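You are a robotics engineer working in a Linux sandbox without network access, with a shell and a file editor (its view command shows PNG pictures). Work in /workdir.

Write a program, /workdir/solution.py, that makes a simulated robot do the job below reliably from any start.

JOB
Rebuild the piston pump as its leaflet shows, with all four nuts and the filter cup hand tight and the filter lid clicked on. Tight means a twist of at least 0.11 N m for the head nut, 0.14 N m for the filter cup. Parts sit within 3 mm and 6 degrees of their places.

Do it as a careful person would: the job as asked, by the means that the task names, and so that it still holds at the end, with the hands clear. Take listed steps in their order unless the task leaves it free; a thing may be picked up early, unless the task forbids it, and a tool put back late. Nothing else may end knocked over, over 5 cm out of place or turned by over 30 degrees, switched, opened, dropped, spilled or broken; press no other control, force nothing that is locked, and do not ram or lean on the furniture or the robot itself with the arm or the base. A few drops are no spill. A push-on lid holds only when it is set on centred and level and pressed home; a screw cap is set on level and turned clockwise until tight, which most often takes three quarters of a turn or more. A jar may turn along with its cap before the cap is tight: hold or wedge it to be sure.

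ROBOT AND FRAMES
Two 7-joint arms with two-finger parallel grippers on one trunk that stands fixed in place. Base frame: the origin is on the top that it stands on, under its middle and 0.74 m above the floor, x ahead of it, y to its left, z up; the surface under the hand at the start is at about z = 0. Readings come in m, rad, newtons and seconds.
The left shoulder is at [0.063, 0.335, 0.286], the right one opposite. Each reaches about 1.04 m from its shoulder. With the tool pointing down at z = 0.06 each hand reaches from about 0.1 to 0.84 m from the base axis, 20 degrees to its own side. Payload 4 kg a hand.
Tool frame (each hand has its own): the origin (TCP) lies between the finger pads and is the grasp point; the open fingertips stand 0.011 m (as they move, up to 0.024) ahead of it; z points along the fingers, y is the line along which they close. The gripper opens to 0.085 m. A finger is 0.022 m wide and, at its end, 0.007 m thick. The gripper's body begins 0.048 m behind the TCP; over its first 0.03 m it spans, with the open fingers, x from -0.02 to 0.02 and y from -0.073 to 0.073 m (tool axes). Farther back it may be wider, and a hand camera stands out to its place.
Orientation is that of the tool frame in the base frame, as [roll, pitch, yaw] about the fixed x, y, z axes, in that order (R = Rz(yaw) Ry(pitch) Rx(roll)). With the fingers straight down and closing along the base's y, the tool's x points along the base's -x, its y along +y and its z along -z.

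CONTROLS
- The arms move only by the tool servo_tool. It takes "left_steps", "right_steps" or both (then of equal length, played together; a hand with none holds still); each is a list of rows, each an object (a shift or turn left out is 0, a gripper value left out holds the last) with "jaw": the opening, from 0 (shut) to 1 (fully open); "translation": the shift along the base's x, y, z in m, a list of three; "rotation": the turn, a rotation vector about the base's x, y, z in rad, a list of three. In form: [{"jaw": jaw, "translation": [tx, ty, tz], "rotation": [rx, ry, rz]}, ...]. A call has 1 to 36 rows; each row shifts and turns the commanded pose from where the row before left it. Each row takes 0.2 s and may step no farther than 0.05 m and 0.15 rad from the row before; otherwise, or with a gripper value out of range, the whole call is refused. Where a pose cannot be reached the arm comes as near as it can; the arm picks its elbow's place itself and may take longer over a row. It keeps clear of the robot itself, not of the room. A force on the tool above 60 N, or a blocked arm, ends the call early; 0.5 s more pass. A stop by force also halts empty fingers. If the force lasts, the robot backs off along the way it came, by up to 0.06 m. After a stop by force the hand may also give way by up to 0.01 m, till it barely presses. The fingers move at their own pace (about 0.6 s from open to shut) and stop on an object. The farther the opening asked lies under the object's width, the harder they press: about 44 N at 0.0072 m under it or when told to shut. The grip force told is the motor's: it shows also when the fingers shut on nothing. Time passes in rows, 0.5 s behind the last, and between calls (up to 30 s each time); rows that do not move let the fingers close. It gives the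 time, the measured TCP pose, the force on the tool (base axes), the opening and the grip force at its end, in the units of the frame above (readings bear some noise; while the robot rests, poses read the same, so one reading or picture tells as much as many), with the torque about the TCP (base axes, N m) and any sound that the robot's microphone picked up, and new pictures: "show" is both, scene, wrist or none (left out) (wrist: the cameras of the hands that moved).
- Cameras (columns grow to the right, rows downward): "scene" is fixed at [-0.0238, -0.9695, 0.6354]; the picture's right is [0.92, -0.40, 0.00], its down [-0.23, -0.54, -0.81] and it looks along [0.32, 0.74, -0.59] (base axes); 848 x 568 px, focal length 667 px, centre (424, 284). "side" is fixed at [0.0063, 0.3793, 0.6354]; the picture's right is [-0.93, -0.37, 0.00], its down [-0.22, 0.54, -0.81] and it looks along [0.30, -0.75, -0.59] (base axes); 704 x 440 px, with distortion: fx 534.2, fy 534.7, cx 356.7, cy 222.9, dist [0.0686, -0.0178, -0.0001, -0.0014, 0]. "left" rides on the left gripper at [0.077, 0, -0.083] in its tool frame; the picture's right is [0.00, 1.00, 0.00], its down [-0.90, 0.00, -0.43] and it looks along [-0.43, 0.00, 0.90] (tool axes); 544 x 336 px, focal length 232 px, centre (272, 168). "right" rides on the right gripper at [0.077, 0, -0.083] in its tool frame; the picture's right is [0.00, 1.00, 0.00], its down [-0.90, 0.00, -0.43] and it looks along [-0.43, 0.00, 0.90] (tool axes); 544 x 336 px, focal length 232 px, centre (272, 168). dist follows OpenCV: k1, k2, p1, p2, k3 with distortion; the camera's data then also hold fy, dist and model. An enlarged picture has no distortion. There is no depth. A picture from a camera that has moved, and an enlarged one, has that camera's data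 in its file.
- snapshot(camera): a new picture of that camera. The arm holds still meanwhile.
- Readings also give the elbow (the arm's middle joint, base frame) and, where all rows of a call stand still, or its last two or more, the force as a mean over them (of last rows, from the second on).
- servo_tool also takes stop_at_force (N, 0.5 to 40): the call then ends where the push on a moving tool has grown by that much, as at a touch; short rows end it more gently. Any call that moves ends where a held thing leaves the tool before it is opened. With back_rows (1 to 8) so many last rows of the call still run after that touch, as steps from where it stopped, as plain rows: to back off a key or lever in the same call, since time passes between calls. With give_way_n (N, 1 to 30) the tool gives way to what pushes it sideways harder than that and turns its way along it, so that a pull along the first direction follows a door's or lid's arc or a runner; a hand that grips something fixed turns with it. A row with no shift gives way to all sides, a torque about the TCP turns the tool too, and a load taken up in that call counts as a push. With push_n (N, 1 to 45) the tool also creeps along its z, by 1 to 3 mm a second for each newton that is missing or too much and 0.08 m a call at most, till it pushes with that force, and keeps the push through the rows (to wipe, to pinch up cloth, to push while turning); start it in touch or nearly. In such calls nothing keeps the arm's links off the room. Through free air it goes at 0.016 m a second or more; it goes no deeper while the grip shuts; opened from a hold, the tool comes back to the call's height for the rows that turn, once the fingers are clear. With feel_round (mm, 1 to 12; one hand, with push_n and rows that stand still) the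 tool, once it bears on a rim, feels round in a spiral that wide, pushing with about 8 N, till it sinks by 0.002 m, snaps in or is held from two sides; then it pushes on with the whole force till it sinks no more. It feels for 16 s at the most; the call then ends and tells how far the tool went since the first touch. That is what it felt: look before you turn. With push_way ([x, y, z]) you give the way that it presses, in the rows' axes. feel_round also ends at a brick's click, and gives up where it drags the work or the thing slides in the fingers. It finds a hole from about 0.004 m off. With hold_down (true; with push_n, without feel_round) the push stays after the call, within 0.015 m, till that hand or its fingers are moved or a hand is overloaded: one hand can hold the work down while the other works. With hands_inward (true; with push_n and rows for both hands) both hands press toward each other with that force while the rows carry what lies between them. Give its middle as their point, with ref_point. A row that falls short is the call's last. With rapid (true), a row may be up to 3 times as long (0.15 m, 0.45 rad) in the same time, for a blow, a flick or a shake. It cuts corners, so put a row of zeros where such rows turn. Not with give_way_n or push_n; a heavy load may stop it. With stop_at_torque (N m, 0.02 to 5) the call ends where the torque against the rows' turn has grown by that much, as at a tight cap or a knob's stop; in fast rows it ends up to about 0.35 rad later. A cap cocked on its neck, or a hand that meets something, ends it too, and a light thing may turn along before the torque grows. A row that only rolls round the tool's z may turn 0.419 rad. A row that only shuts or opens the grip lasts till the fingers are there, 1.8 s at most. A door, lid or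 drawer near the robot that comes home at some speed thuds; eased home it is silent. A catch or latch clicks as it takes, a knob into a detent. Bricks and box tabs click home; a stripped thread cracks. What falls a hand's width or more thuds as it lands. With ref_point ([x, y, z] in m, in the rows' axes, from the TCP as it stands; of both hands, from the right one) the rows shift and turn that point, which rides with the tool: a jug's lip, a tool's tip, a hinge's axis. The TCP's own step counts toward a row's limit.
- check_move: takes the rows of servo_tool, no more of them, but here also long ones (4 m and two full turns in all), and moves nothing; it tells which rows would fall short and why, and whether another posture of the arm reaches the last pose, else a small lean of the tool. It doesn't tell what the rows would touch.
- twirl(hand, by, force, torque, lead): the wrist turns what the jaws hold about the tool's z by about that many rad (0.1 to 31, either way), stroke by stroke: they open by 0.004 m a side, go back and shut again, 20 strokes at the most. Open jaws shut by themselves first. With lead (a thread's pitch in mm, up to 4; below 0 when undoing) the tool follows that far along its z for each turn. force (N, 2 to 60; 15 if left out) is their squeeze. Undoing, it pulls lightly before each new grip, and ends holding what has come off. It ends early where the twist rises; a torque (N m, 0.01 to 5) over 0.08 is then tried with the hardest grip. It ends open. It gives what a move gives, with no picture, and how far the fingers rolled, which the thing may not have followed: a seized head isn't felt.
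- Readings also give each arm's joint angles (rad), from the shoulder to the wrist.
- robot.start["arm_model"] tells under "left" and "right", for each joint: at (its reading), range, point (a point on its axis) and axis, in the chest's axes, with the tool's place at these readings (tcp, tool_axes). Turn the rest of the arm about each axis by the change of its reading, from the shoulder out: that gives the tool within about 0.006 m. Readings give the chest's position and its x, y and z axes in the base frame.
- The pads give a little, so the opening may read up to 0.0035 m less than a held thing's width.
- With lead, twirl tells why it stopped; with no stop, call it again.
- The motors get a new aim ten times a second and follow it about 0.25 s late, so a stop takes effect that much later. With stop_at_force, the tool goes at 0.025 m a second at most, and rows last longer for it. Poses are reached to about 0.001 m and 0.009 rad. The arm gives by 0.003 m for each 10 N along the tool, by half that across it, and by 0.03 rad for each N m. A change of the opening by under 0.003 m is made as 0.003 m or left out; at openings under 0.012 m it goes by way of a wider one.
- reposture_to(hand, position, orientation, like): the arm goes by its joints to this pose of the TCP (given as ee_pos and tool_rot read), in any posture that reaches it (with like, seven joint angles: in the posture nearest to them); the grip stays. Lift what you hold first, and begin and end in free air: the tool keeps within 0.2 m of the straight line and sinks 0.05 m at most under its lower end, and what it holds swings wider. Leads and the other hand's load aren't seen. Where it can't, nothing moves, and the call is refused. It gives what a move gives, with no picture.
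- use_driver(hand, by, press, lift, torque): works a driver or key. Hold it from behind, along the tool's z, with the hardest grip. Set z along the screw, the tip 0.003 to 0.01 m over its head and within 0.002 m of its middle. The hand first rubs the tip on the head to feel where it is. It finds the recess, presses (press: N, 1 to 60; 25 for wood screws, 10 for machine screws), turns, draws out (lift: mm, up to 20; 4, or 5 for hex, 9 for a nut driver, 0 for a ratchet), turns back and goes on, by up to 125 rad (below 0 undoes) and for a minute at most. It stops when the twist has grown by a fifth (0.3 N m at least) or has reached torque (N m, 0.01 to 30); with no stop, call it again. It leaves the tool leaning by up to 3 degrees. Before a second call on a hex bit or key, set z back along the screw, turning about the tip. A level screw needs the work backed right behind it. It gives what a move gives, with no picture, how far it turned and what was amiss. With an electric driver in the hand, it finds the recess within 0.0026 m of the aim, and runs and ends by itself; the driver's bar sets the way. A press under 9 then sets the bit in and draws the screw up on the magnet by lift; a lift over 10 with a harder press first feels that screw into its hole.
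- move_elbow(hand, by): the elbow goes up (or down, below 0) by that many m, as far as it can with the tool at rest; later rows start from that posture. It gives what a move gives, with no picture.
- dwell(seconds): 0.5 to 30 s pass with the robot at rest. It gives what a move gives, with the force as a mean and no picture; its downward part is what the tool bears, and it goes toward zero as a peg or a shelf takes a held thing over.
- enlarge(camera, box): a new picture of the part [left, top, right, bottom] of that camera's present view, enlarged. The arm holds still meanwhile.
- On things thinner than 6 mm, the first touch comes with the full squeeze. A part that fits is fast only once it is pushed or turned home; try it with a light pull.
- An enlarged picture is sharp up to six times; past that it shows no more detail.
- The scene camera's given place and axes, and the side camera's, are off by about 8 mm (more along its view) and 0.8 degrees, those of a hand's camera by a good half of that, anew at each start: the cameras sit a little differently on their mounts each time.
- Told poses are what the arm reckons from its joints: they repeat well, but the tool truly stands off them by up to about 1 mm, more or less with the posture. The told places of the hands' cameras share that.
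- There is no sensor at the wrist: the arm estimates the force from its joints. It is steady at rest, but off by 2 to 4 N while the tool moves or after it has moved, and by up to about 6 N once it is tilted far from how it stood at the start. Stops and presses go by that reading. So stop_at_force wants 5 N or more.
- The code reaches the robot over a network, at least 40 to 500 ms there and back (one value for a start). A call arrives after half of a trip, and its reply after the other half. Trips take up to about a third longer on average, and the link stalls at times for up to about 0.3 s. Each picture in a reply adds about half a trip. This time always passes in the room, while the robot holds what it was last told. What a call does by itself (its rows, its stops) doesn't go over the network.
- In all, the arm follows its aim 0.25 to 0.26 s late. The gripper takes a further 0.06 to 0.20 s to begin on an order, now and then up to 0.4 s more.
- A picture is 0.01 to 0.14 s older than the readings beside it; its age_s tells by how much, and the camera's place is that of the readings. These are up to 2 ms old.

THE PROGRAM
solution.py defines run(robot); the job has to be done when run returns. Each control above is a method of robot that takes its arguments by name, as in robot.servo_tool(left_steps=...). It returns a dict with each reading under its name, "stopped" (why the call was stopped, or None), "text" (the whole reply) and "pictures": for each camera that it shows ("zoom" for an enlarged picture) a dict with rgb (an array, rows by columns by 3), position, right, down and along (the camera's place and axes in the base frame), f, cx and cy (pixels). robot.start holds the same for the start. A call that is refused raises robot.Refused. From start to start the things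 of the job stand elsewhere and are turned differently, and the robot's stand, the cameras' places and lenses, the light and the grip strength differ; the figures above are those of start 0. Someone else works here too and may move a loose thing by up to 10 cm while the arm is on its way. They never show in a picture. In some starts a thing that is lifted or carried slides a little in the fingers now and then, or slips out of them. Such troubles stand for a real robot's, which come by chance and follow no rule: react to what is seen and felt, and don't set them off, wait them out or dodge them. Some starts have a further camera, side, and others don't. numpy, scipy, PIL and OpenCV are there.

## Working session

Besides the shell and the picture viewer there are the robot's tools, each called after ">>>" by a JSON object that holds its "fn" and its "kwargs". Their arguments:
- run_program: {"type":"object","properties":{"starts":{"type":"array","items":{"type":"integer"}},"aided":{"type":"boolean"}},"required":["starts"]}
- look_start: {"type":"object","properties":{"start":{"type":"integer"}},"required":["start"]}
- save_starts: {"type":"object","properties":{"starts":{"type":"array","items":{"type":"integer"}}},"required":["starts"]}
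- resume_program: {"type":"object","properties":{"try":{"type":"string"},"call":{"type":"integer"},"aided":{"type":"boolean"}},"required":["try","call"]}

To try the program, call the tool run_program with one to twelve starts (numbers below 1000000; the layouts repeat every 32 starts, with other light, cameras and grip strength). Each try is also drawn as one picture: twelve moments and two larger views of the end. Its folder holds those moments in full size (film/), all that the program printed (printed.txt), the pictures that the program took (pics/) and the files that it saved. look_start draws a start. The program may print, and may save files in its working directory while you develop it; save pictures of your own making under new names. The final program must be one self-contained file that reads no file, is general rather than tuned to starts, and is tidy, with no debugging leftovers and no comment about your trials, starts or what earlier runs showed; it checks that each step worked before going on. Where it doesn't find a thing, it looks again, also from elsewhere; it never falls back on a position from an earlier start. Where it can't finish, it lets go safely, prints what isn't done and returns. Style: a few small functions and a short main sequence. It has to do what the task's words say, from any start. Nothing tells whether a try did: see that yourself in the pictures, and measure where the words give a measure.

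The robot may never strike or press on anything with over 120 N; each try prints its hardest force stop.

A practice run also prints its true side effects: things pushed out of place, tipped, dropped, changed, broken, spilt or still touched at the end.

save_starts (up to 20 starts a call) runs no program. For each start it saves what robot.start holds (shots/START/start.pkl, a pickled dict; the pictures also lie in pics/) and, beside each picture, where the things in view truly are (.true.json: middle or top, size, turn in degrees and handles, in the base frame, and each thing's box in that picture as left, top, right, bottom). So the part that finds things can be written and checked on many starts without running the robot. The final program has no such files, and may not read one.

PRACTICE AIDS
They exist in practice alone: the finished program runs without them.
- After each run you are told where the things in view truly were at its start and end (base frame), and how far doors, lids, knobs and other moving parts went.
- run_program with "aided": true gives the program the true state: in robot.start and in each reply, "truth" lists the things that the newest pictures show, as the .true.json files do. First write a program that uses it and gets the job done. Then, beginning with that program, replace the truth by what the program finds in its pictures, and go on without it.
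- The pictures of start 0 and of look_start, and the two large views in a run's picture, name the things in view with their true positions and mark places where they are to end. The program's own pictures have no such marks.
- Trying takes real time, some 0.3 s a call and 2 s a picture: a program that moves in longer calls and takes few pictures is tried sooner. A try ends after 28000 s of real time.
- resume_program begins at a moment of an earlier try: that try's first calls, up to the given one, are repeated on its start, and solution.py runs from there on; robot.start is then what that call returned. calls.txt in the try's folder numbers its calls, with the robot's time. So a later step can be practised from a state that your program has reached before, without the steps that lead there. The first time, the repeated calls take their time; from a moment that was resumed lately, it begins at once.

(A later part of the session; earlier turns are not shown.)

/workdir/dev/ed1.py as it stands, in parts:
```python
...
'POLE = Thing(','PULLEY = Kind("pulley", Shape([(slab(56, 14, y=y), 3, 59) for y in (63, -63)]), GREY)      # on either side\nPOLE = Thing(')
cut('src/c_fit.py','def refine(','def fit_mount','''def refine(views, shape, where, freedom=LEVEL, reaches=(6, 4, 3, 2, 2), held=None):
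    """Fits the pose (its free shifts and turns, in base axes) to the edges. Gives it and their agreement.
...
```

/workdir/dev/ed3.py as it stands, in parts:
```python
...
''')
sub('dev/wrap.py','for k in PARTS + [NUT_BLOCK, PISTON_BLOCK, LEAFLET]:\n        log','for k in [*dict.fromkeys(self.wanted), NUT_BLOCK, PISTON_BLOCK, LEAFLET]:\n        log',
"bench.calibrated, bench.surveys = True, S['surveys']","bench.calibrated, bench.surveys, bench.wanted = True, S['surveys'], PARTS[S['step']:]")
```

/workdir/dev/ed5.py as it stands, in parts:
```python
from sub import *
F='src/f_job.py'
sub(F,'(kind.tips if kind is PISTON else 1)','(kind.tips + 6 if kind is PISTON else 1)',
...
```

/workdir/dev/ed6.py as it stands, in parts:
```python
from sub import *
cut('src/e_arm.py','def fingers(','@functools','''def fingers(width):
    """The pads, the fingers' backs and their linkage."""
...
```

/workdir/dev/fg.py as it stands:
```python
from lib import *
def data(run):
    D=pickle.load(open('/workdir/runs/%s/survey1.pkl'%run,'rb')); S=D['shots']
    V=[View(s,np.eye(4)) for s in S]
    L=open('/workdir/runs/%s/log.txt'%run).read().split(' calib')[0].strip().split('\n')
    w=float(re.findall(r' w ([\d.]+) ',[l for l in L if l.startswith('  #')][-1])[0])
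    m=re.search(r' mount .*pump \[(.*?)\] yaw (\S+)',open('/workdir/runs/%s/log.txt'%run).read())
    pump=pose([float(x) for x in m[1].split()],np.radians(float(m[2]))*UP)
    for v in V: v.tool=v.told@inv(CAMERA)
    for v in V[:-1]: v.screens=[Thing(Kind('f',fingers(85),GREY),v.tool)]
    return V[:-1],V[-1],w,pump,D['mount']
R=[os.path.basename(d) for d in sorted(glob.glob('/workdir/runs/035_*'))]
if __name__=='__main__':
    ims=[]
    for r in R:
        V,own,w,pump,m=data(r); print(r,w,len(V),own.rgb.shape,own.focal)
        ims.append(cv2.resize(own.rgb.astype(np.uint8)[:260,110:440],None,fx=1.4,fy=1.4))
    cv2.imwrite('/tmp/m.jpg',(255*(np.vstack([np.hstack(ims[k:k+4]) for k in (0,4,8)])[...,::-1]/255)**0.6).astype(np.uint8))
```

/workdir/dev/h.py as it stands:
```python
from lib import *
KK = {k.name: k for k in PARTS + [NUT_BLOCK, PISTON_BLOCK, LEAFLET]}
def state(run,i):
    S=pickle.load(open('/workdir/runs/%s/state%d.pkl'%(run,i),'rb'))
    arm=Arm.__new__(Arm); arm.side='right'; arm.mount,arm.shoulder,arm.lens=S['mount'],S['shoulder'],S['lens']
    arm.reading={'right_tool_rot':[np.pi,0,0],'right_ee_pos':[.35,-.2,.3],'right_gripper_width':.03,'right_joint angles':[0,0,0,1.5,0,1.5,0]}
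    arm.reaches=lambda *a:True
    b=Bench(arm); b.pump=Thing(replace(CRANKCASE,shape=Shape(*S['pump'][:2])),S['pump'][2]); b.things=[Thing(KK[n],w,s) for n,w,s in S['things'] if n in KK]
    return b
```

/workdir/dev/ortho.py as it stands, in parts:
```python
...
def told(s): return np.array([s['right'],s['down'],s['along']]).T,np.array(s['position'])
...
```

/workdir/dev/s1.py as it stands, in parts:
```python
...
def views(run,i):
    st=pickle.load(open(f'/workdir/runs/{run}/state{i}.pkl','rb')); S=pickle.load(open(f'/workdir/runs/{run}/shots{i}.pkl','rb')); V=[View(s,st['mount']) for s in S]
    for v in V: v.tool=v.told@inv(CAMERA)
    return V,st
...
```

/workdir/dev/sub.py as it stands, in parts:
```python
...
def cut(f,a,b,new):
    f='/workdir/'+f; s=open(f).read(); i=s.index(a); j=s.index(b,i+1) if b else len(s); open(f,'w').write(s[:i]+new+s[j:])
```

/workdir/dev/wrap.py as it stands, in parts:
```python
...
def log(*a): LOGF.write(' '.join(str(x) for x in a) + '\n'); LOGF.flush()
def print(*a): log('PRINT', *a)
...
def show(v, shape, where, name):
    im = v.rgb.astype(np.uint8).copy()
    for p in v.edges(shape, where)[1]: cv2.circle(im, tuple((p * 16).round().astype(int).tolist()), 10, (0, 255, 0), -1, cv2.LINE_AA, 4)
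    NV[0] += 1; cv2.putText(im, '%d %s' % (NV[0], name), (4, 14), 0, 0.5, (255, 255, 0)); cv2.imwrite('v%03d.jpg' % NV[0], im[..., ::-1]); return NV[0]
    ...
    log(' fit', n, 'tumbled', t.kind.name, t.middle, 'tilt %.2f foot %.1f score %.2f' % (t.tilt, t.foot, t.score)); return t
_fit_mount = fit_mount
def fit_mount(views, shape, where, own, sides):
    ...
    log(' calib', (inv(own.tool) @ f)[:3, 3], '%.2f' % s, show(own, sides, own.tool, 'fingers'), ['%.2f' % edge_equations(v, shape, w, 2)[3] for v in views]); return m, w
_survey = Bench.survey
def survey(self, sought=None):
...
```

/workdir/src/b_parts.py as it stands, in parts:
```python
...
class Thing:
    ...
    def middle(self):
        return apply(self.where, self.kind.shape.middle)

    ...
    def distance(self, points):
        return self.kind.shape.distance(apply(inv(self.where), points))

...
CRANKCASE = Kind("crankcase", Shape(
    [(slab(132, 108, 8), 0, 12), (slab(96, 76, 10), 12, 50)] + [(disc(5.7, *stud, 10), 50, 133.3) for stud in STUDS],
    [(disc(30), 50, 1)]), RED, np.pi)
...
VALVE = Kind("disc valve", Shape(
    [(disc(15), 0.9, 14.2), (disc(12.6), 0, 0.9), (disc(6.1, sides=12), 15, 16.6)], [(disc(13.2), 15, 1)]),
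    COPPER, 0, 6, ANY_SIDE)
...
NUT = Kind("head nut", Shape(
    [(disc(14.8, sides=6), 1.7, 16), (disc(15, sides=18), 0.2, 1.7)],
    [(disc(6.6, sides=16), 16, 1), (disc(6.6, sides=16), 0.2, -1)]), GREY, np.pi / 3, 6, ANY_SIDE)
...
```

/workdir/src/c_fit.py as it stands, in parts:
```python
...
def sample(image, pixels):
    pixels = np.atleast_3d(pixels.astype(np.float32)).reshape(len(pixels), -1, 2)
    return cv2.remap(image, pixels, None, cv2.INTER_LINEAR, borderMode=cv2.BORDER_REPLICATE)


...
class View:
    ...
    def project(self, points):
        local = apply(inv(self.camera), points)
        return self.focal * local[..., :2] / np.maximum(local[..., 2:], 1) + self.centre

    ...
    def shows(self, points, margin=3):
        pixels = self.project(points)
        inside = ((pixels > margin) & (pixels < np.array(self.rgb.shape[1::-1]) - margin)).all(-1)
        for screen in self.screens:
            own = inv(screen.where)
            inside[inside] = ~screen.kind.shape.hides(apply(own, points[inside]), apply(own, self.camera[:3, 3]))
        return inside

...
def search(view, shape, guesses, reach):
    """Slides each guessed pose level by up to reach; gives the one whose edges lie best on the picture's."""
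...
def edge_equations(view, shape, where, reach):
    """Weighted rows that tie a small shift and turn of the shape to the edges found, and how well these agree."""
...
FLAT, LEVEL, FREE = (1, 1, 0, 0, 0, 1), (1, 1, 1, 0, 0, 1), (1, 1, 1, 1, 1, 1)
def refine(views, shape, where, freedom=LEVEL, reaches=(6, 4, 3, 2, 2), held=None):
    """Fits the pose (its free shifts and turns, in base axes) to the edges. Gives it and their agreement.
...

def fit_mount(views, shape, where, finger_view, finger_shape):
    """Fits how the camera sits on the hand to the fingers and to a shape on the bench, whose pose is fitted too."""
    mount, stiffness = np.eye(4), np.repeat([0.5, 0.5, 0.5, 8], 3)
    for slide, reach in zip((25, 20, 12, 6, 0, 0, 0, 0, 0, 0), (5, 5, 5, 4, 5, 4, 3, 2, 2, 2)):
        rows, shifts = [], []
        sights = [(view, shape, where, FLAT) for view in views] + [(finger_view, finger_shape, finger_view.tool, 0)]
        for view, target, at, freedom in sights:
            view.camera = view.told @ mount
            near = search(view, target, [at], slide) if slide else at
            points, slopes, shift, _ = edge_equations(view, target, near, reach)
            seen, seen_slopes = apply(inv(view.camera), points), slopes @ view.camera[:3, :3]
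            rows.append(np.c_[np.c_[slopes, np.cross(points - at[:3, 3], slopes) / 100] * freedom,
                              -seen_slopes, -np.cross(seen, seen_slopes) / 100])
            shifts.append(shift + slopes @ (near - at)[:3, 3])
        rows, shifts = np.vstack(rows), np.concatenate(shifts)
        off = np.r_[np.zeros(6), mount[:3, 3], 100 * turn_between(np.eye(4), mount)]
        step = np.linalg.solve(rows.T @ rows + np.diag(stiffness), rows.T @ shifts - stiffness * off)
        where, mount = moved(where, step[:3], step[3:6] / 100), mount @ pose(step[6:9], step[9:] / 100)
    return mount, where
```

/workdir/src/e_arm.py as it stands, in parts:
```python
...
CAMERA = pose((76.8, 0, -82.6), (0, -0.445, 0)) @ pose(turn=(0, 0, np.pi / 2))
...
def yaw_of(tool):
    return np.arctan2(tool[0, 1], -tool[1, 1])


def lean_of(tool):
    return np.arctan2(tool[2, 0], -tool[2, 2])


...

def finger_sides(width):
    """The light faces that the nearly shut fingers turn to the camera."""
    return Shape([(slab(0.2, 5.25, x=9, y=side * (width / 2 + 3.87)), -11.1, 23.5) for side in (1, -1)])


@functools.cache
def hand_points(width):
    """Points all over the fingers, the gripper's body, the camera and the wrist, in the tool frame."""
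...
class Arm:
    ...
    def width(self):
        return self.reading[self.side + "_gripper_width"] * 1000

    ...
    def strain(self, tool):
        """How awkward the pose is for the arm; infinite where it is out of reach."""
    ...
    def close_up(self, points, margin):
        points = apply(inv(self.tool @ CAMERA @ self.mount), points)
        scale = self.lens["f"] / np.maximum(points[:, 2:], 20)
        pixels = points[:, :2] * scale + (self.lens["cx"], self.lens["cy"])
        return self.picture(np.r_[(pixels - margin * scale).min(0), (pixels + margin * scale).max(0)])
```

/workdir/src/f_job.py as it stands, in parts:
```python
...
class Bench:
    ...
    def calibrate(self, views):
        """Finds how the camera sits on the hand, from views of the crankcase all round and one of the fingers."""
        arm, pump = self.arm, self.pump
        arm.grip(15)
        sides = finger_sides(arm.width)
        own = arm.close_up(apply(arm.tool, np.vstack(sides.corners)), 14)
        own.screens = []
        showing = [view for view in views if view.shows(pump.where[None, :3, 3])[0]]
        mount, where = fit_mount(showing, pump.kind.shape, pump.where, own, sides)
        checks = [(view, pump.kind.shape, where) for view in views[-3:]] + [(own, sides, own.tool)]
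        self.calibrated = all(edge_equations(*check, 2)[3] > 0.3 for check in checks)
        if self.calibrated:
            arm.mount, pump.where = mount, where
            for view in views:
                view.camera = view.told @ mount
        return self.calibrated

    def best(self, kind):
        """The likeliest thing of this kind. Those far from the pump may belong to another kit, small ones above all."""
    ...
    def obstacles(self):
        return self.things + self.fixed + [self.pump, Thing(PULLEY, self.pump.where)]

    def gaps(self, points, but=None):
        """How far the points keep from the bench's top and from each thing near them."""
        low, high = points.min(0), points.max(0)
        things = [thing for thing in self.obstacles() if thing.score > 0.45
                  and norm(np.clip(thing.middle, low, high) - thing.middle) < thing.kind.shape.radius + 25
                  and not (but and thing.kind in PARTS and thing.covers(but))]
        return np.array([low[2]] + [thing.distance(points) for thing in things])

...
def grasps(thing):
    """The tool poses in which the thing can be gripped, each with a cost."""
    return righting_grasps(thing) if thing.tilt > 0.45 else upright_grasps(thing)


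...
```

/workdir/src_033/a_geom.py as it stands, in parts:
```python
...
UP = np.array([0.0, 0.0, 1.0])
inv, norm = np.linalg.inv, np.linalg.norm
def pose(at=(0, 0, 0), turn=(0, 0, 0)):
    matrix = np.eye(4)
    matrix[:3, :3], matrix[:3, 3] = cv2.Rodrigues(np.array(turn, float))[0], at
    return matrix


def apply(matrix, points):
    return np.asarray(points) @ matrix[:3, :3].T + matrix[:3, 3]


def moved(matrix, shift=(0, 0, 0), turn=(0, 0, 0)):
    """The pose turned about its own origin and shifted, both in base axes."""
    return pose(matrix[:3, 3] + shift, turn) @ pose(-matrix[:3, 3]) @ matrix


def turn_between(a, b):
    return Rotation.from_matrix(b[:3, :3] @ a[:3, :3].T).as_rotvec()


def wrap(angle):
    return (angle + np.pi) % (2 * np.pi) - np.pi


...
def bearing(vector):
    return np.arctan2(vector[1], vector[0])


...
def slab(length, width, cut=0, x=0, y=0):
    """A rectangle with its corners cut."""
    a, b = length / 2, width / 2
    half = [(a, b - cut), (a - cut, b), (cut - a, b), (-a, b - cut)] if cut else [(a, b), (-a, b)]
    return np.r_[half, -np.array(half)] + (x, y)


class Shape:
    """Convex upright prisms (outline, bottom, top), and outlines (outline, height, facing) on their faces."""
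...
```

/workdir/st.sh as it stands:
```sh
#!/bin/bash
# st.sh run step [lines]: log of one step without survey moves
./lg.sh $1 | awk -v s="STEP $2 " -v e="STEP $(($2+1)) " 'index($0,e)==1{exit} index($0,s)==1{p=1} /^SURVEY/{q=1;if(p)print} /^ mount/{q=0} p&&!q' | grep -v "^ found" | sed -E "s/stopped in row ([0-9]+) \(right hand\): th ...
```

```bash
cd /workdir/dev; python - <<'E'
from sub import *
cut('src/e_arm.py','def finger_sides','@functools.cache','''def pads(width):
    """The nearly shut fingers' pads and the plates behind them, true to size. Their short ends count several times."""
    layers, ends = ((0, 1.65), (1.65, 6.75)), (-12.5, 22)
    return Shape([(slab(21.2, b - a, x=-0.4, y=side * (width + a + b) / 2), *ends) for side in (1, -1) for a, b in layers],
                 [([(10.2, side * (width / 2 + y)) for y in (0, 6.75)], z, -1) for side in (1, -1) for z in ends] * 2)


''')
cut('src/c_fit.py','def fit_mount','@@@' and None,'''def fit_near(view, shape, where):
    """Like refine, for a shape close before a camera that may be well off its told place, along its view too."""
    ray = where[:3, 3] - view.camera[:3, 3]
    guesses = [search(view, shape, [moved(where, share * ray)], 14) for share in np.arange(-0.15, 0.16, 0.025)]
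    return max((refine([view], shape, guess, reaches=(6, 5, 4, 3, 2, 2)) for guess in guesses), key=lambda fit: fit[1])


def fit_mount(views, shape, where, told, seen):
    """Fits how the camera sits on the hand to a shape on the bench, whose pose is fitted too.

    A point on the hand, whose place in the camera's frame is told, has to come out where it is seen.
    """
    mount, stiffness = np.eye(4), np.repeat([0.5, 0.5, 0.5, 8], 3)
    across = 40 * np.c_[np.eye(2), -seen[:2] / seen[2]]
    for slide, reach in zip((25, 20, 12, 6, 0, 0, 0, 0, 0, 0), (5, 5, 5, 4, 5, 4, 3, 2, 2, 2)):
        point = apply(inv(mount), told)
        rows, shifts = [np.c_[np.zeros((2, 6)), across, np.cross(point, across) / 100]], [across @ point]
        for view in views:
            view.camera = view.told @ mount
            near = search(view, shape, [where], slide) if slide else where
            points, slopes, shift, _ = edge_equations(view, shape, near, reach)
            local, local_slopes = apply(inv(view.camera), points), slopes @ view.camera[:3, :3]
            rows.append(np.c_[np.c_[slopes, np.cross(points - where[:3, 3], slopes) / 100] * FLAT,
                              -local_slopes, -np.cross(local, local_slopes) / 100])
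            shifts.append(shift + slopes @ (near - where)[:3, 3])
        rows, shifts = np.vstack(rows), np.concatenate(shifts)
        off = np.r_[np.zeros(6), mount[:3, 3], 100 * turn_between(np.eye(4), mount)]
        step = np.linalg.solve(rows.T @ rows + np.diag(stiffness), rows.T @ shifts - stiffness * off)
        where, mount = moved(where, step[:3], step[3:6] / 100), mount @ pose(step[6:9], step[9:] / 100)
    return mount, where


''')
cut('src/f_job.py','        sides = finger_sides(arm.width)','        if self.calibrated:\n            arm.mount','''        shape, front = pads(arm.width), (10, 0, 12)
        own = arm.close_up(apply(arm.tool, np.vstack(shape.corners)), 12)
        own.screens = []
        hand, score = fit_near(own, shape, own.tool)
        mount, where = fit_mount([view for view in views if view.shows(pump.where[None, :3, 3])[0]], pump.kind.shape,
                                 pump.where, apply(inv(CAMERA), front), apply(inv(own.camera) @ hand, front))
        self.calibrated = score > 0.5 and all(edge_equations(view, pump.kind.shape, where, 2)[3] > 0.3 for view in views[-3:])
''')
cut('dev/wrap.py','_fit_mount = fit_mount','_survey = ','''_fit_near = fit_near
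def fit_near(view, shape, where):
    w, s = _fit_near(view, shape, where); log(' calib fingers %.2f' % s, show(view, shape, w, 'fingers')); return w, s
_fit_mount = fit_mount
def fit_mount(views, shape, where, told, seen):
    m, w = _fit_mount(views, shape, where, told, seen); q = apply(inv(m), told)
    log(' calib', seen / seen[2] * q[2] - q, '%.1f' % (seen[2] - q[2]), ['%.2f' % edge_equations(v, shape, w, 2)[3] for v in views]); return m, w
''')
E
cat > fg4.py <<'E'
from fg import *
G=(10,0,12)
for rr in R:
    V,own,w,pump,m=data(rr); own.screens=[]
    hand,s=fit_near(own,pads(w),own.tool); p=apply(inv(own.camera)@hand,G)
    V=[v for v in V if v.shows(pump[None,:3,3])[0]]
    mm,wh=fit_mount(V,CRANKCASE.shape,pump,apply(inv(CAMERA),G),p); q=apply(inv(CAMERA@mm),G)
    print(rr,'%.2f'%s,np.r_[(p/p[2]*q[2]-q)[:2],p[2]-q[2]],mm[:3,3],turn_between(np.eye(4),mm)*1e3,wh[:2,3],' '.join('%.1f,%.1f,%.1f'%tuple((refine([v],CRANKCASE.shape,wh)[0]-wh)[:3,3]) for v in V[-4:]),' '.join('%.2f'%edge_equations(v,CRANKCASE.shape,wh,2)[3] for v in V[-4:]))
E
python fg4.py
```

```text
035_start101 0.71 [-0.01  0.01  1.91] [-0.68 -0.1  -7.83] [-4.16 11.32 -1.59] [ 330.01 -205.65] 2.5,-1.6,-3.2 0.0,-0.1,-1.0 -0.3,-0.2,-1.7 -0.1,0.2,-1.0 0.55 0.68 0.63 0.69
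035_start102 0.76 [-0.01  0.06  1.73] [-3.8   5.52  2.85] [-10.3   -5.12  -8.92] [ 329.42 -203.74] 2.6,-2.0,-3.5 0.1,0.2,-2.0 0.4,0.0,-2.2 0.0,-0.0,-1.8 0.47 0.55 0.41 0.61
035_start108 0.78 [ 0.04 -0.01  0.23] [-0.93  1.38 -1.03] [-3.2   4.91 -2.62] [ 330.42 -204.23] 3.1,-1.1,-2.8 -0.0,0.0,0.0 -0.3,-0.0,-0.0 0.1,-0.1,0.1 0.42 0.65 0.61 0.67
035_start109 0.84 [-0.05  0.   -0.41] [3.07 0.82 7.59] [-7.35 -6.11  9.8 ] [ 329.17 -105.5 ] -0.2,0.3,0.3 0.0,0.2,0.1 0.0,-0.3,-0.2 -0.1,-0.1,0.3 0.66 0.69 0.64 0.71
035_start110 0.80 [-0.01 -0.    0.29] [ 0.23  1.63 -6.18] [ 1.9  -1.48  0.33] [280.55 -55.17] 0.2,-0.4,-1.2 0.0,-0.0,0.9 0.1,0.1,-0.0 -0.1,-0.0,0.5 0.62 0.67 0.66 0.70
035_start111 0.82 [-0.01 -0.03  1.09] [-4.8   2.71  4.1 ] [ 2.15 -6.54  4.93] [ 329.44 -104.11] 0.4,-0.0,-0.1 0.1,-0.1,-0.1 -0.3,-0.2,-0.4 -0.1,0.0,-0.3 0.63 0.72 0.65 0.72
035_start112 0.84 [0.01 0.01 1.  ] [ 4.16 -3.27  5.72] [0.38 0.46 5.73] [ 330.63 -104.5 ] 0.1,-0.1,-0.2 0.3,-0.3,-0.6 0.0,0.2,-0.3 -0.2,-0.1,-0.2 0.67 0.63 0.63 0.67
035_start113 0.79 [-0.01  0.    0.26] [ 1.13  2.68 -7.11] [ 0.95  3.63 -9.17] [ 329.42 -204.33] 2.2,-1.8,-3.5 -0.1,0.2,0.1 0.1,-0.1,0.1 0.1,0.0,0.3 0.54 0.66 0.63 0.67
035_start78 0.75 [-0.05 -0.01 -0.05] [-1.57  0.45  7.19] [ 0.19 -6.46 -2.68] [280.24 -53.88] 0.6,-0.5,-1.5 -0.0,0.1,0.1 0.1,-0.2,0.0 -0.1,-0.0,0.5 0.59 0.64 0.64 0.68
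035_start85 0.73 [-0.04  0.01 -0.29] [ 1.85  6.08 10.18] [-1.38  3.13  1.82] [ 330.25 -103.52] -0.1,-0.2,-0.6 -0.1,0.0,-0.6 0.1,-0.3,-0.5 -0.1,0.3,-0.1 0.60 0.58 0.58 0.62
035_start91 0.81 [ 0.02  0.   -0.63] [-0.08  3.65  8.75] [ -4.49   1.02 -11.68] [280.16 -54.67] 0.3,-0.3,-1.1 -0.0,0.1,0.5 -0.1,0.1,0.5 0.2,-0.2,0.3 0.60 0.65 0.66 0.62
035_start97 0.64 [-0.02 -0.   -0.62] [-3.58  3.78 -4.92] [ 8.11 -8.05 -7.96] [ 329.08 -204.47] 2.4,-2.4,-4.0 0.1,-0.1,-0.8 -0.1,-0.2,-0.8 -0.2,0.1,-0.6 0.49 0.68 0.65 0.68
```

```bash
cd /workdir/dev; cat > fg5.py <<'E'
from fg import *
G=(10,0,12)
src=open('/workdir/src/c_fit.py').read(); src=src[src.index('def fit_mount'):].replace('* FLAT','* LEVEL'); exec(src)
for rr in R:
    V,own,w,pump,m=data(rr); own.screens=[]
    hand,s=fit_near(own,pads(w),own.tool); p=apply(inv(own.camera)@hand,G)
    V=[v for v in V if v.shows(pump[None,:3,3])[0]]
    mm,wh=fit_mount(V,CRANKCASE.shape,pump,apply(inv(CAMERA),G),p); q=apply(inv(CAMERA@mm),G)
    print(rr,'%.2f'%s,np.r_[(p/p[2]*q[2]-q)[:2],p[2]-q[2]],mm[:3,3],turn_between(np.eye(4),mm)*1e3,wh[:3,3],' '.join('%.1f,%.1f,%.1f'%tuple((refine([v],CRANKCASE.shape,wh)[0]-wh)[:3,3]) for v in V[-3:]),' '.join('%.2f'%edge_equations(v,CRANKCASE.shape,wh,2)[3] for v in V[-4:]))
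E
python fg5.py; cd ..; for r in 101 102 108 109 111 112 91 97; do echo $r $(./st.sh 035_start$r 12 100 | grep -A1 "sf32" | head -2 | cut -c1-140); done; grep -h "sf32" runs/033_start102/log.txt | head -1; grep -h "stop_at_force': 32" runs/033*/log.txt | cut -c1-120
```

```text
035_start101 0.71 [-0.01 -0.    2.21] [-0.68  0.02 -7.55] [-3.41 11.31 -1.64] [ 330.02 -205.64   -0.52] 0.0,-0.2,-0.7 -0.3,-0.3,-1.4 -0.1,0.2,-0.7 0.55 0.69 0.64 0.69
035_start102 0.76 [-0.03  0.    4.19] [-3.71  6.39  5.23] [-4.65 -5.41 -9.35] [ 329.57 -203.68   -4.  ] 0.1,0.0,-0.2 -0.1,-0.2,-0.5 -0.1,0.0,-0.4 0.48 0.68 0.65 0.69
035_start108 0.78 [ 0.04 -0.   -0.04] [-0.93  1.28 -1.28] [-3.85  4.9  -2.64] [ 330.41 -204.23    0.43] -0.0,0.0,-0.2 -0.2,-0.0,-0.2 0.2,-0.1,-0.1 0.42 0.65 0.62 0.67
035_start109 0.84 [-0.05  0.   -0.46] [3.07 0.8  7.55] [-7.46 -6.12  9.8 ] [ 329.17 -105.5     0.06] 0.0,0.2,0.1 0.0,-0.3,-0.2 -0.0,-0.1,0.3 0.66 0.70 0.64 0.71
035_start110 0.80 [-0.01 -0.    0.23] [ 0.23  1.61 -6.24] [ 1.77 -1.48  0.33] [280.55 -55.18   0.09] 0.0,-0.0,0.8 0.1,0.1,-0.0 -0.1,-0.0,0.5 0.62 0.67 0.65 0.70
035_start111 0.82 [0.  0.  0.4] [-4.82  2.45  3.44] [ 0.57 -6.54  5.16] [ 329.42 -104.12    1.04] 0.1,-0.0,-0.5 -0.2,-0.1,-0.8 -0.1,-0.0,-0.7 0.64 0.71 0.66 0.70
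035_start112 0.84 [0.01 0.   1.09] [ 4.16 -3.23  5.81] [0.61 0.49 5.72] [ 330.63 -104.49   -0.15] 0.3,-0.3,-0.5 0.0,0.2,-0.3 -0.2,-0.1,-0.1 0.67 0.62 0.64 0.67
035_start113 0.79 [-0.01 -0.01  0.38] [ 1.13  2.73 -6.99] [ 1.24  3.63 -9.18] [ 329.42 -204.33   -0.19] -0.1,0.2,0.2 0.1,-0.1,0.2 0.1,0.0,0.4 0.54 0.66 0.62 0.66
035_start78 0.75 [-0.05  0.   -0.31] [-1.57  0.34  6.93] [-0.46 -6.47 -2.64] [280.23 -53.89   0.43] -0.1,0.2,-0.1 0.2,-0.2,-0.2 -0.0,-0.0,0.3 0.59 0.64 0.63 0.68
035_start85 0.73 [-0.04  0.   -0.16] [ 1.85  6.13 10.31] [-1.07  3.15  1.83] [ 330.26 -103.52   -0.19] -0.1,0.0,-0.5 0.1,-0.3,-0.5 -0.2,0.3,-0.0 0.60 0.58 0.59 0.62
035_start91 0.81 [ 0.02  0.   -0.65] [-0.08  3.64  8.73] [ -4.52   1.02 -11.69] [280.16 -54.67   0.03] -0.0,0.1,0.5 -0.1,0.1,0.5 0.2,-0.2,0.3 0.60 0.65 0.66 0.62
035_start97 0.64 [-0.02 -0.   -0.66] [-3.58  3.77 -4.95] [ 8.02 -8.05 -7.94] [ 329.07 -204.47    0.06] 0.1,-0.1,-0.8 -0.1,-0.2,-0.8 -0.2,0.1,-0.7 0.49 0.68 0.65 0.68
101 #575 1086.4 19 sf32 [ 330.8 -205.2 193.8] F [0.4, 0.5, 2.2] Mz -0.03 w 0.0 33.9 heard: snap STOP18 force #576 1087.9 4 [ 331. -205.2 208.9] F [0.6, 1.6, -0.7] Mz -0.18 w 0.0 35.4
102
108 #638 1187.0 19 sf32 [ 331. -204.4 194.2] F [-1.5, 0.7, -1.0] Mz 0.17 w 0.0 29.6 STOP16 force #639 1188.4 4 [ 331. -204.3 209.4] F [0.1, -0.8, -3.4] Mz -0.15 w 0.0 32.0
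109 #563 1023.2 19 sf32 [ 330.7 -105.6 194.2] F [0.5, 0.8, 2.6] Mz 0.19 w 0.0 15.0 heard: snap STOP18 force #564 1024.6 4 [ 330. -105.4 209.6] F [1.1, 0.3, -0.3] Mz 0.01 w 0.0 15.3
111 #542 1109.2 19 sf32 [ 330.4 -103.6 194.3] F [-0.5, -0.4, 3.4] Mz -0.07 w 0.0 21.9 heard: snap STOP19 force #543 1110.8 4 [ 329.8 -104.2 209. ] F [0.2, 0.0, 0.0] Mz -0.27 w 0.0 25.8
112 #570 1030.1 19 sf32 [ 332.4 -103.8 194.3] F [0.3, -1.2, 2.4] Mz -0.03 w 0.0 20.8 heard: snap STOP19 force #571 1031.5 4 [ 331. -103.8 208.7] F [1.0, -1.6, -2.9] Mz -0.01 w 0.0 25.1
91 #618 1227.5 19 sf32 [281.1 -53.5 194.3] F [0.6, 0.0, 0.2] Mz -0.1 w 0.0 19.3 STOP18 force #619 1228.9 4 [280.1 -53.9 208.8] F [1.2, -0.5, -1.1] Mz -0.17 w 0.0 23.5
97 #562 1035.1 19 sf32 [ 329.4 -203.2 194.3] F [0.5, 1.4, 2.1] Mz -0.01 w 0.0 34.7 heard: snap STOP18 force #563 1036.5 4 [ 328.9 -203.6 209.5] F [0.8, 1.1, -0.5] Mz 0.12 w 0.0 35.0
  #674 1269.7 servo 19 {'stop_at_force': 32} [ 329.1 -104.9  194.2] F [1.8, 0.5, 2.1] Mz -0.01 w 0.0 20.3 |q [ 1.64  0.4
  #797 1658.9 servo 19 {'stop_at_force': 32} [ 330.9 -202.6  194.4] F [-1.5, -0.1, 2.8] Mz 0.32 w 0.0 17.6 |q [ 1.47  0.
  #795 1552.8 servo 19 {'stop_at_force': 32} [ 329.5 -105.9  194.5] F [-0.7, 1.0, 3.0] Mz -0.14 w 0.0 20.6 |q [ 1.7   0.
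  #605 1118.5 servo 19 {'stop_at_force': 32} [278.7 -53.8 194.5] F [-0.4, 0.9, 0.6] Mz 0.01 w 0.0 14.5 |q [ 0.67  0.26 -
  #627 1201.4 servo 19 {'stop_at_force': 32} [ 328.4 -155.3  194.5] F [-2.5, 0.6, 2.7] Mz -0.08 w 0.0 13.7 |q [ 1.66  0.
  #610 1351.9 servo 19 {'stop_at_force': 32} [280.3 -53.5 194.5] F [0.4, 0.3, 0.2] Mz 0.01 w 0.0 17.5 |q [ 0.94  0.25  0
  #708 1368.5 servo 19 {'stop_at_force': 32} [ 329.5 -103.8  194.6] F [0.4, 0.6, 1.8] Mz 0.2 w 0.0 16.3 |q [ 0.69  0.24 
  #625 1206.0 servo 19 {'stop_at_force': 32} [281.8 -55.  194.7] F [-1.3, 0.4, 0.6] Mz -0.04 w 0.0 11.6 |q [ 1.49  0.29 
```

```bash
cd /workdir/dev; cat > fg6.py <<'E'
from fg import *
G=(10,0,12)
def fit_mount(views, shape, where, told, seen0, free):
    mount, stiffness = np.eye(4), np.r_[np.repeat([0.5, 0.5, 0.5, 8], 3),0.1]; k=0; f0=[v.focal for v in views]
    for slide, reach in zip((25, 20, 12, 6, 0, 0, 0, 0, 0, 0,0,0), (5, 5, 5, 4, 5, 4, 3, 2, 2, 2,2,2)):
        seen=seen0*(1,1,1+k/100)
        across = 40 * np.c_[np.eye(2), -seen[:2] / seen[2]]
        point = apply(inv(mount), told)
        rows, shifts = [np.c_[np.zeros((2, 6)), across, np.cross(point, across) / 100, across[:,2]*point[2]/100]], [across @ point]
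        for view,f in zip(views,f0):
            view.camera = view.told @ mount; view.focal=f*(1+k/100)
            near = search(view, shape, [where], slide) if slide else where
            points, slopes, shift, _ = edge_equations(view, shape, near, reach)
            local, local_slopes = apply(inv(view.camera), points), slopes @ view.camera[:3, :3]
            rows.append(np.c_[np.c_[slopes, np.cross(points - where[:3, 3], slopes) / 100] * free,
                              -local_slopes, -np.cross(local, local_slopes) / 100, -local_slopes[:,2]*local[:,2]/100])
            shifts.append(shift + slopes @ (near - where)[:3, 3])
        rows, shifts = np.vstack(rows), np.concatenate(shifts)
        off = np.r_[np.zeros(6), mount[:3, 3], 100 * turn_between(np.eye(4), mount),k]
        step = np.linalg.solve(rows.T @ rows + np.diag(stiffness), rows.T @ shifts - stiffness * off)
        where, mount = moved(where, step[:3], step[3:6] / 100), mount @ pose(step[6:9], step[9:12] / 100); k+=step[12]
    return mount, where,k
for rr in R:
  for free in (FLAT,LEVEL):
    V,own,w,pump,m=data(rr); own.screens=[]
    hand,s=fit_near(own,pads(w),own.tool); p=apply(inv(own.camera)@hand,G)
    V=[v for v in V if v.shows(pump[None,:3,3])[0]]
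    mm,wh,k=fit_mount(V,CRANKCASE.shape,pump,apply(inv(CAMERA),G),p,free); q=apply(inv(CAMERA@mm),G); p=p*(1,1,1+k/100)
    print(rr[4:],'k %.2f'%k,'%.1f'%(p[2]-q[2]),mm[:3,3],turn_between(np.eye(4),mm)*1e3,wh[:3,3],' '.join('%.1f,%.1f,%.1f'%tuple((refine([v],CRANKCASE.shape,wh)[0]-wh)[:3,3]) for v in V[-3:]),' '.join('%.2f'%edge_equations(v,CRANKCASE.shape,wh,2)[3] for v in V))
E
python fg6.py; cat ../runs/035_start102/pics/000_right.json; cat ../runs/035_start101/pics/000_right.json
```

```text
start101 k 0.15 1.6 [-0.68 -0.17 -8.34] [-4.3  11.33 -1.62] [ 329.99 -205.66    0.  ] 0.0,-0.1,-1.0 -0.2,-0.2,-1.6 -0.1,0.2,-1.0 0.75 0.75 0.68 0.64 0.56 0.68 0.63 0.69
start101 k 0.73 1.5 [-0.69  0.06 -9.21] [-2.09 11.27 -1.68] [ 329.97 -205.67   -1.85] -0.0,-0.0,0.1 -0.1,-0.1,-0.4 -0.1,0.1,0.0 0.75 0.75 0.69 0.64 0.56 0.70 0.69 0.71
start102 k -0.91 3.7 [-3.74  5.83  5.82] [-9.69 -5.29 -8.98] [ 329.57 -203.7     0.  ] 0.2,0.0,-2.3 -0.0,-0.2,-2.7 -0.2,0.1,-2.0 0.62 0.73 0.64 0.60 0.43 0.58 0.49 0.63
start102 k 0.51 3.7 [-3.72  6.44  4.19] [-3.62 -5.37 -9.41] [ 329.53 -203.68   -4.9 ] 0.1,0.1,0.3 0.1,-0.1,0.2 -0.1,-0.1,0.0 0.67 0.74 0.65 0.61 0.50 0.67 0.67 0.70
start108 k 0.23 -0.2 [-0.94  1.3  -1.74] [-3.34  4.9  -2.63] [ 330.39 -204.23    0.  ] -0.0,0.1,0.0 -0.2,0.0,0.1 0.2,-0.1,0.1 0.62 0.72 0.65 0.58 0.45 0.65 0.63 0.66
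start108 k 0.20 -0.2 [-0.94  1.29 -1.68] [-3.46  4.9  -2.63] [ 330.39 -204.23    0.1 ] -0.0,0.1,-0.0 -0.2,0.0,0.0 0.2,-0.1,0.1 0.62 0.72 0.65 0.58 0.45 0.65 0.63 0.66
start109 k 0.15 -0.7 [3.09 0.78 7.18] [-7.37 -6.19  9.84] [ 329.16 -105.51    0.  ] -0.0,0.2,0.1 0.1,-0.2,-0.2 -0.0,-0.1,0.2 0.71 0.71 0.65 0.69 0.64 0.71
start109 k 0.34 -0.7 [3.09 0.84 6.95] [-6.68 -6.21  9.84] [ 329.15 -105.52   -0.45] -0.0,0.2,0.3 0.1,-0.2,0.0 -0.0,-0.1,0.4 0.71 0.71 0.65 0.69 0.65 0.71
start110 k -0.18 0.6 [ 0.22  1.66 -5.68] [ 1.87 -1.47  0.32] [280.56 -55.16   0.  ] 0.0,-0.0,0.9 0.0,0.0,-0.0 -0.1,-0.0,0.6 0.70 0.68 0.64 0.66 0.66 0.69
start110 k -0.96 0.6 [ 0.23  1.33 -4.65] [-1.05 -1.52  0.3 ] [280.56 -55.15   1.88] 0.1,-0.1,0.1 0.0,-0.0,-0.6 -0.1,0.0,0.2 0.70 0.69 0.64 0.68 0.63 0.69
start111 k 0.67 -0.0 [-4.82  2.56  2.24] [ 2.08 -6.61  5.26] [ 329.4  -104.14    0.  ] 0.0,-0.0,-0.2 -0.1,-0.0,-0.3 -0.0,-0.0,-0.4 0.73 0.72 0.64 0.71 0.68 0.71
start111 k 0.89 -0.1 [-4.81  2.63  1.95] [ 2.82 -6.65  5.27] [ 329.39 -104.15   -0.51] 0.0,-0.0,0.0 -0.1,0.0,-0.0 0.0,-0.0,-0.2 0.73 0.71 0.65 0.72 0.69 0.72
start112 k 0.03 1.0 [ 4.17 -3.28  5.64] [0.37 0.45 5.74] [ 330.63 -104.5     0.  ] 0.3,-0.3,-0.6 0.1,0.2,-0.3 -0.2,-0.1,-0.2 0.71 0.71 0.67 0.63 0.62 0.67
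start112 k 0.40 0.9 [ 4.18 -3.17  5.15] [1.59 0.41 5.77] [ 330.62 -104.51   -0.82] 0.3,-0.3,-0.2 0.1,0.3,0.1 -0.2,-0.1,0.1 0.69 0.71 0.68 0.62 0.64 0.68
start113 k -0.21 0.7 [ 1.13  2.76 -6.4 ] [ 1.13  3.61 -9.15] [ 329.44 -204.32    0.  ] -0.1,0.1,0.1 -0.0,-0.2,-0.0 0.1,0.1,0.3 0.61 0.69 0.62 0.61 0.53 0.67 0.62 0.67
start113 k -0.29 0.7 [ 1.13  2.73 -6.3 ] [ 0.82  3.61 -9.13] [ 329.45 -204.31    0.24] -0.1,0.1,-0.0 -0.0,-0.2,-0.2 0.1,0.1,0.1 0.61 0.69 0.62 0.61 0.54 0.66 0.62 0.67
start78 k 0.34 -0.5 [-1.56  0.38  6.33] [ 0.25 -6.49 -2.59] [280.22 -53.9    0.  ] -0.1,0.2,-0.0 0.2,-0.1,0.0 -0.0,-0.0,0.4 0.71 0.69 0.57 0.63 0.64 0.68
start78 k 0.44 -0.5 [-1.56  0.42  6.22] [ 0.64 -6.49 -2.58] [280.22 -53.9   -0.22] -0.1,0.2,0.1 0.2,-0.1,0.1 -0.0,-0.0,0.4 0.71 0.69 0.57 0.64 0.64 0.68
start85 k 0.21 -0.7 [1.87 6.03 9.6 ] [-1.43  3.01  1.88] [ 330.24 -103.54    0.  ] -0.1,0.0,-0.6 0.2,-0.2,-0.5 -0.1,0.2,-0.1 0.53 0.61 0.58 0.57 0.58 0.63
start85 k 0.68 -0.6 [1.89 6.22 9.12] [0.39 2.84 2.06] [ 330.23 -103.56   -1.13] -0.1,0.0,-0.3 0.2,-0.2,0.1 -0.1,0.3,0.2 0.57 0.60 0.58 0.59 0.60 0.62
start91 k -0.10 -0.5 [-0.08  3.66  8.98] [ -4.55   1.02 -11.66] [280.17 -54.67   0.  ] -0.0,0.1,0.6 -0.1,0.1,0.5 0.2,-0.2,0.4 0.67 0.67 0.60 0.66 0.66 0.62
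start91 k -0.50 -0.4 [-0.08  3.54  9.52] [ -5.92   1.01 -11.63] [280.18 -54.66   0.88] 0.0,0.1,0.2 -0.2,0.1,0.3 0.2,-0.2,0.2 0.68 0.68 0.60 0.66 0.66 0.62
start97 k 0.29 -1.2 [-3.6   3.69 -5.86] [ 7.9  -8.01 -7.87] [ 329.05 -204.49    0.  ] 0.1,-0.0,-0.8 -0.0,-0.1,-0.6 -0.1,0.0,-0.6 0.67 0.72 0.66 0.62 0.49 0.68 0.65 0.69
start97 k 0.61 -1.2 [-3.6   3.83 -6.27] [ 9.13 -8.   -7.95] [ 329.04 -204.48   -0.97] 0.1,-0.0,-0.3 0.0,-0.1,-0.0 -0.1,0.0,-0.1 0.70 0.73 0.66 0.62 0.48 0.69 0.68 0.70
{"position": [0.3495, -0.5272, 0.4014], "right": [-0.0013, 1.0, 0.001], "down": [0.9028, 0.0008, 0.43], "along": [0.43, 0.0015, -0.9028], "f": 232.5, "cx": 272.0, "cy": 168.0, "age_s": 0.044}{"position": [0.3448, -0.6241, 0.3952], "right": [0.0023, 1.0, 0.0027], "down": [0.9034, -0.0032, 0.4288], "along": [0.4288, 0.0015, -0.9034], "f": 232.5, "cx": 272.0, "cy": 168.0, "age_s": 0.039}
```

```bash
cd /workdir/dev; cat > nw.py <<'E'
from h import *
for run,i,kind in (('035_start113',3,VALVE),('035_start110',9,NUT)):
    b=state(run,i); t=b.best(kind); print(run,t.middle,t.tilt,t.score,t.foot)
    print([(o.kind.name,o.middle.round(),round(o.score,2),round(o.distance(t.corners),1)) for o in b.obstacles() if o.distance(t.corners)<40])
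    G=list(grasps(t)); print(len(G),sum(b.arm.strain(g)<np.inf for g,c in G))
    rows=[]
    for g,c in G:
        w=t.width(g); floor,*gaps=b.gaps(apply(g,hand_points(round(w+12))),t)
        rows.append((min(gaps,default=99),floor,c,b.arm.strain(g),yaw_of(g),lean_of(g),w))
    rows=np.array(rows); print(rows[np.argsort(-rows[:,0])[:8]]); print((rows[:,1]>0.5).sum(),((rows[:,0]>-3)&(rows[:,1]>0.5)).sum())
E
python nw.py; cd ..; python - <<'E'
import cv2
a=cv2.imread('runs/035_start113/film.png'); print(a.shape)
E
ls runs/035_start113/film; ls runs/035_start113/pics | tail -5
```

```text
035_start113 [ 250.09 -192.35    7.39] 0.0 0.529341599507775 1.3322676295501878e-14
[('disc valve', array([ 250., -192.,    7.]), np.float64(0.53), np.float64(0.0)), ('crankcase', array([ 330., -204.,   43.]), 1.0, np.float64(18.3)), ('pulley', array([ 330., -204.,   31.]), 1.0, np.float64(2.3))]
360 123
[[-2.96  6.23  3.     inf -0.    0.7  15.  ]
 [-3.84  6.27  3.     inf -0.    0.62 15.  ]
 [-4.21  6.52  3.     inf -0.    0.   15.  ]
 [-4.21  6.52  3.     inf  3.14  0.   15.  ]
 [-4.48  6.52  3.     inf  2.87  0.   14.97]
 [-4.48  6.52  3.     inf -0.27  0.   14.97]
 [-4.48  6.52  3.     inf -0.53  0.   14.97]
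 [-4.48  6.52  3.     inf  2.61  0.   14.97]]
360 1
035_start110 [ 279.75 -292.35    7.39] 1.5707963267948966 0.5368296819567733 -2.042810365310288e-14
[('filter lid', array([ 328., -321.,    7.]), np.float64(0.85), np.float64(17.0)), ('head nut', array([ 280., -292.,    7.]), np.float64(0.54), np.float64(-0.0)), ('nut block', array([ 207., -241.,    6.]), np.float64(0.56), np.float64(12.9))]
20 0
[[  8.17   5.91 104.      inf  -3.14  -0.    14.8 ]
 [  8.17   1.91 100.      inf  -3.14  -0.    14.8 ]
 [  8.17   1.91 100.      inf   0.01  -0.    14.8 ]
 [  8.17   5.91 104.      inf   0.01  -0.    14.8 ]
 [  6.28   1.69 100.      inf   0.01   0.35  14.8 ]
 [  6.28   2.02 104.      inf   0.01   0.35  14.8 ]
 [  5.08   1.69 100.      inf  -3.14   0.35  14.8 ]
 [  5.08   2.02 104.      inf  -3.14   0.35  14.8 ]]
20 18
(1000, 1280, 3)
00_0s.png
01_24s.png
02_47s.png
03_101s.png
04_130s.png
05_162s.png
06_218s.png
07_271s.png
08_367s.png
09_489s.png
10_615s.png
11_759s.png
354_zoom.png
357_zoom.json
357_zoom.png
360_zoom.json
360_zoom.png
```

```bash
cd /workdir/dev; cat > pu.py <<'E'
from fg import *
def brightness(views, points):
    return np.median(np.vstack([sample(view.rgb, view.project(points)[None])[0][view.shows(points)] for view in views]))
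for rr in R:
    V,own,w,pump,m=data(rr)
    for v in V: v.camera=v.told@m
    pts=np.array([(x,63,z) for x in (-16,0,16) for z in (35,50)])
    print(rr,np.degrees(bearing(pump[:,0])).round(),[brightness(V[-3:],apply(moved(pump,turn=t*UP),pts)) for t in (0,np.pi)])
E
python pu.py
```

```text
035_start101 90.0 [np.float32(148.0127), np.float32(13.830078)]
035_start102 90.0 [np.float32(143.98438), np.float32(17.28711)]
035_start108 90.0 [np.float32(179.03516), np.float32(25.905762)]
035_start109 90.0 [np.float32(139.83008), np.float32(15.055176)]
035_start110 90.0 [np.float32(161.56445), np.float32(12.614258)]
035_start111 90.0 [np.float32(138.88086), np.float32(15.9921875)]
035_start112 90.0 [np.float32(144.36475), np.float32(11.875)]
035_start113 90.0 [np.float32(143.8623), np.float32(19.333984)]
035_start78 90.0 [np.float32(152.70312), np.float32(9.65332)]
035_start85 90.0 [np.float32(147.94092), np.float32(16.484375)]
035_start91 90.0 [np.float32(173.67822), np.float32(20.567383)]
035_start97 90.0 [np.float32(170.80664), np.float32(23.655273)]
```

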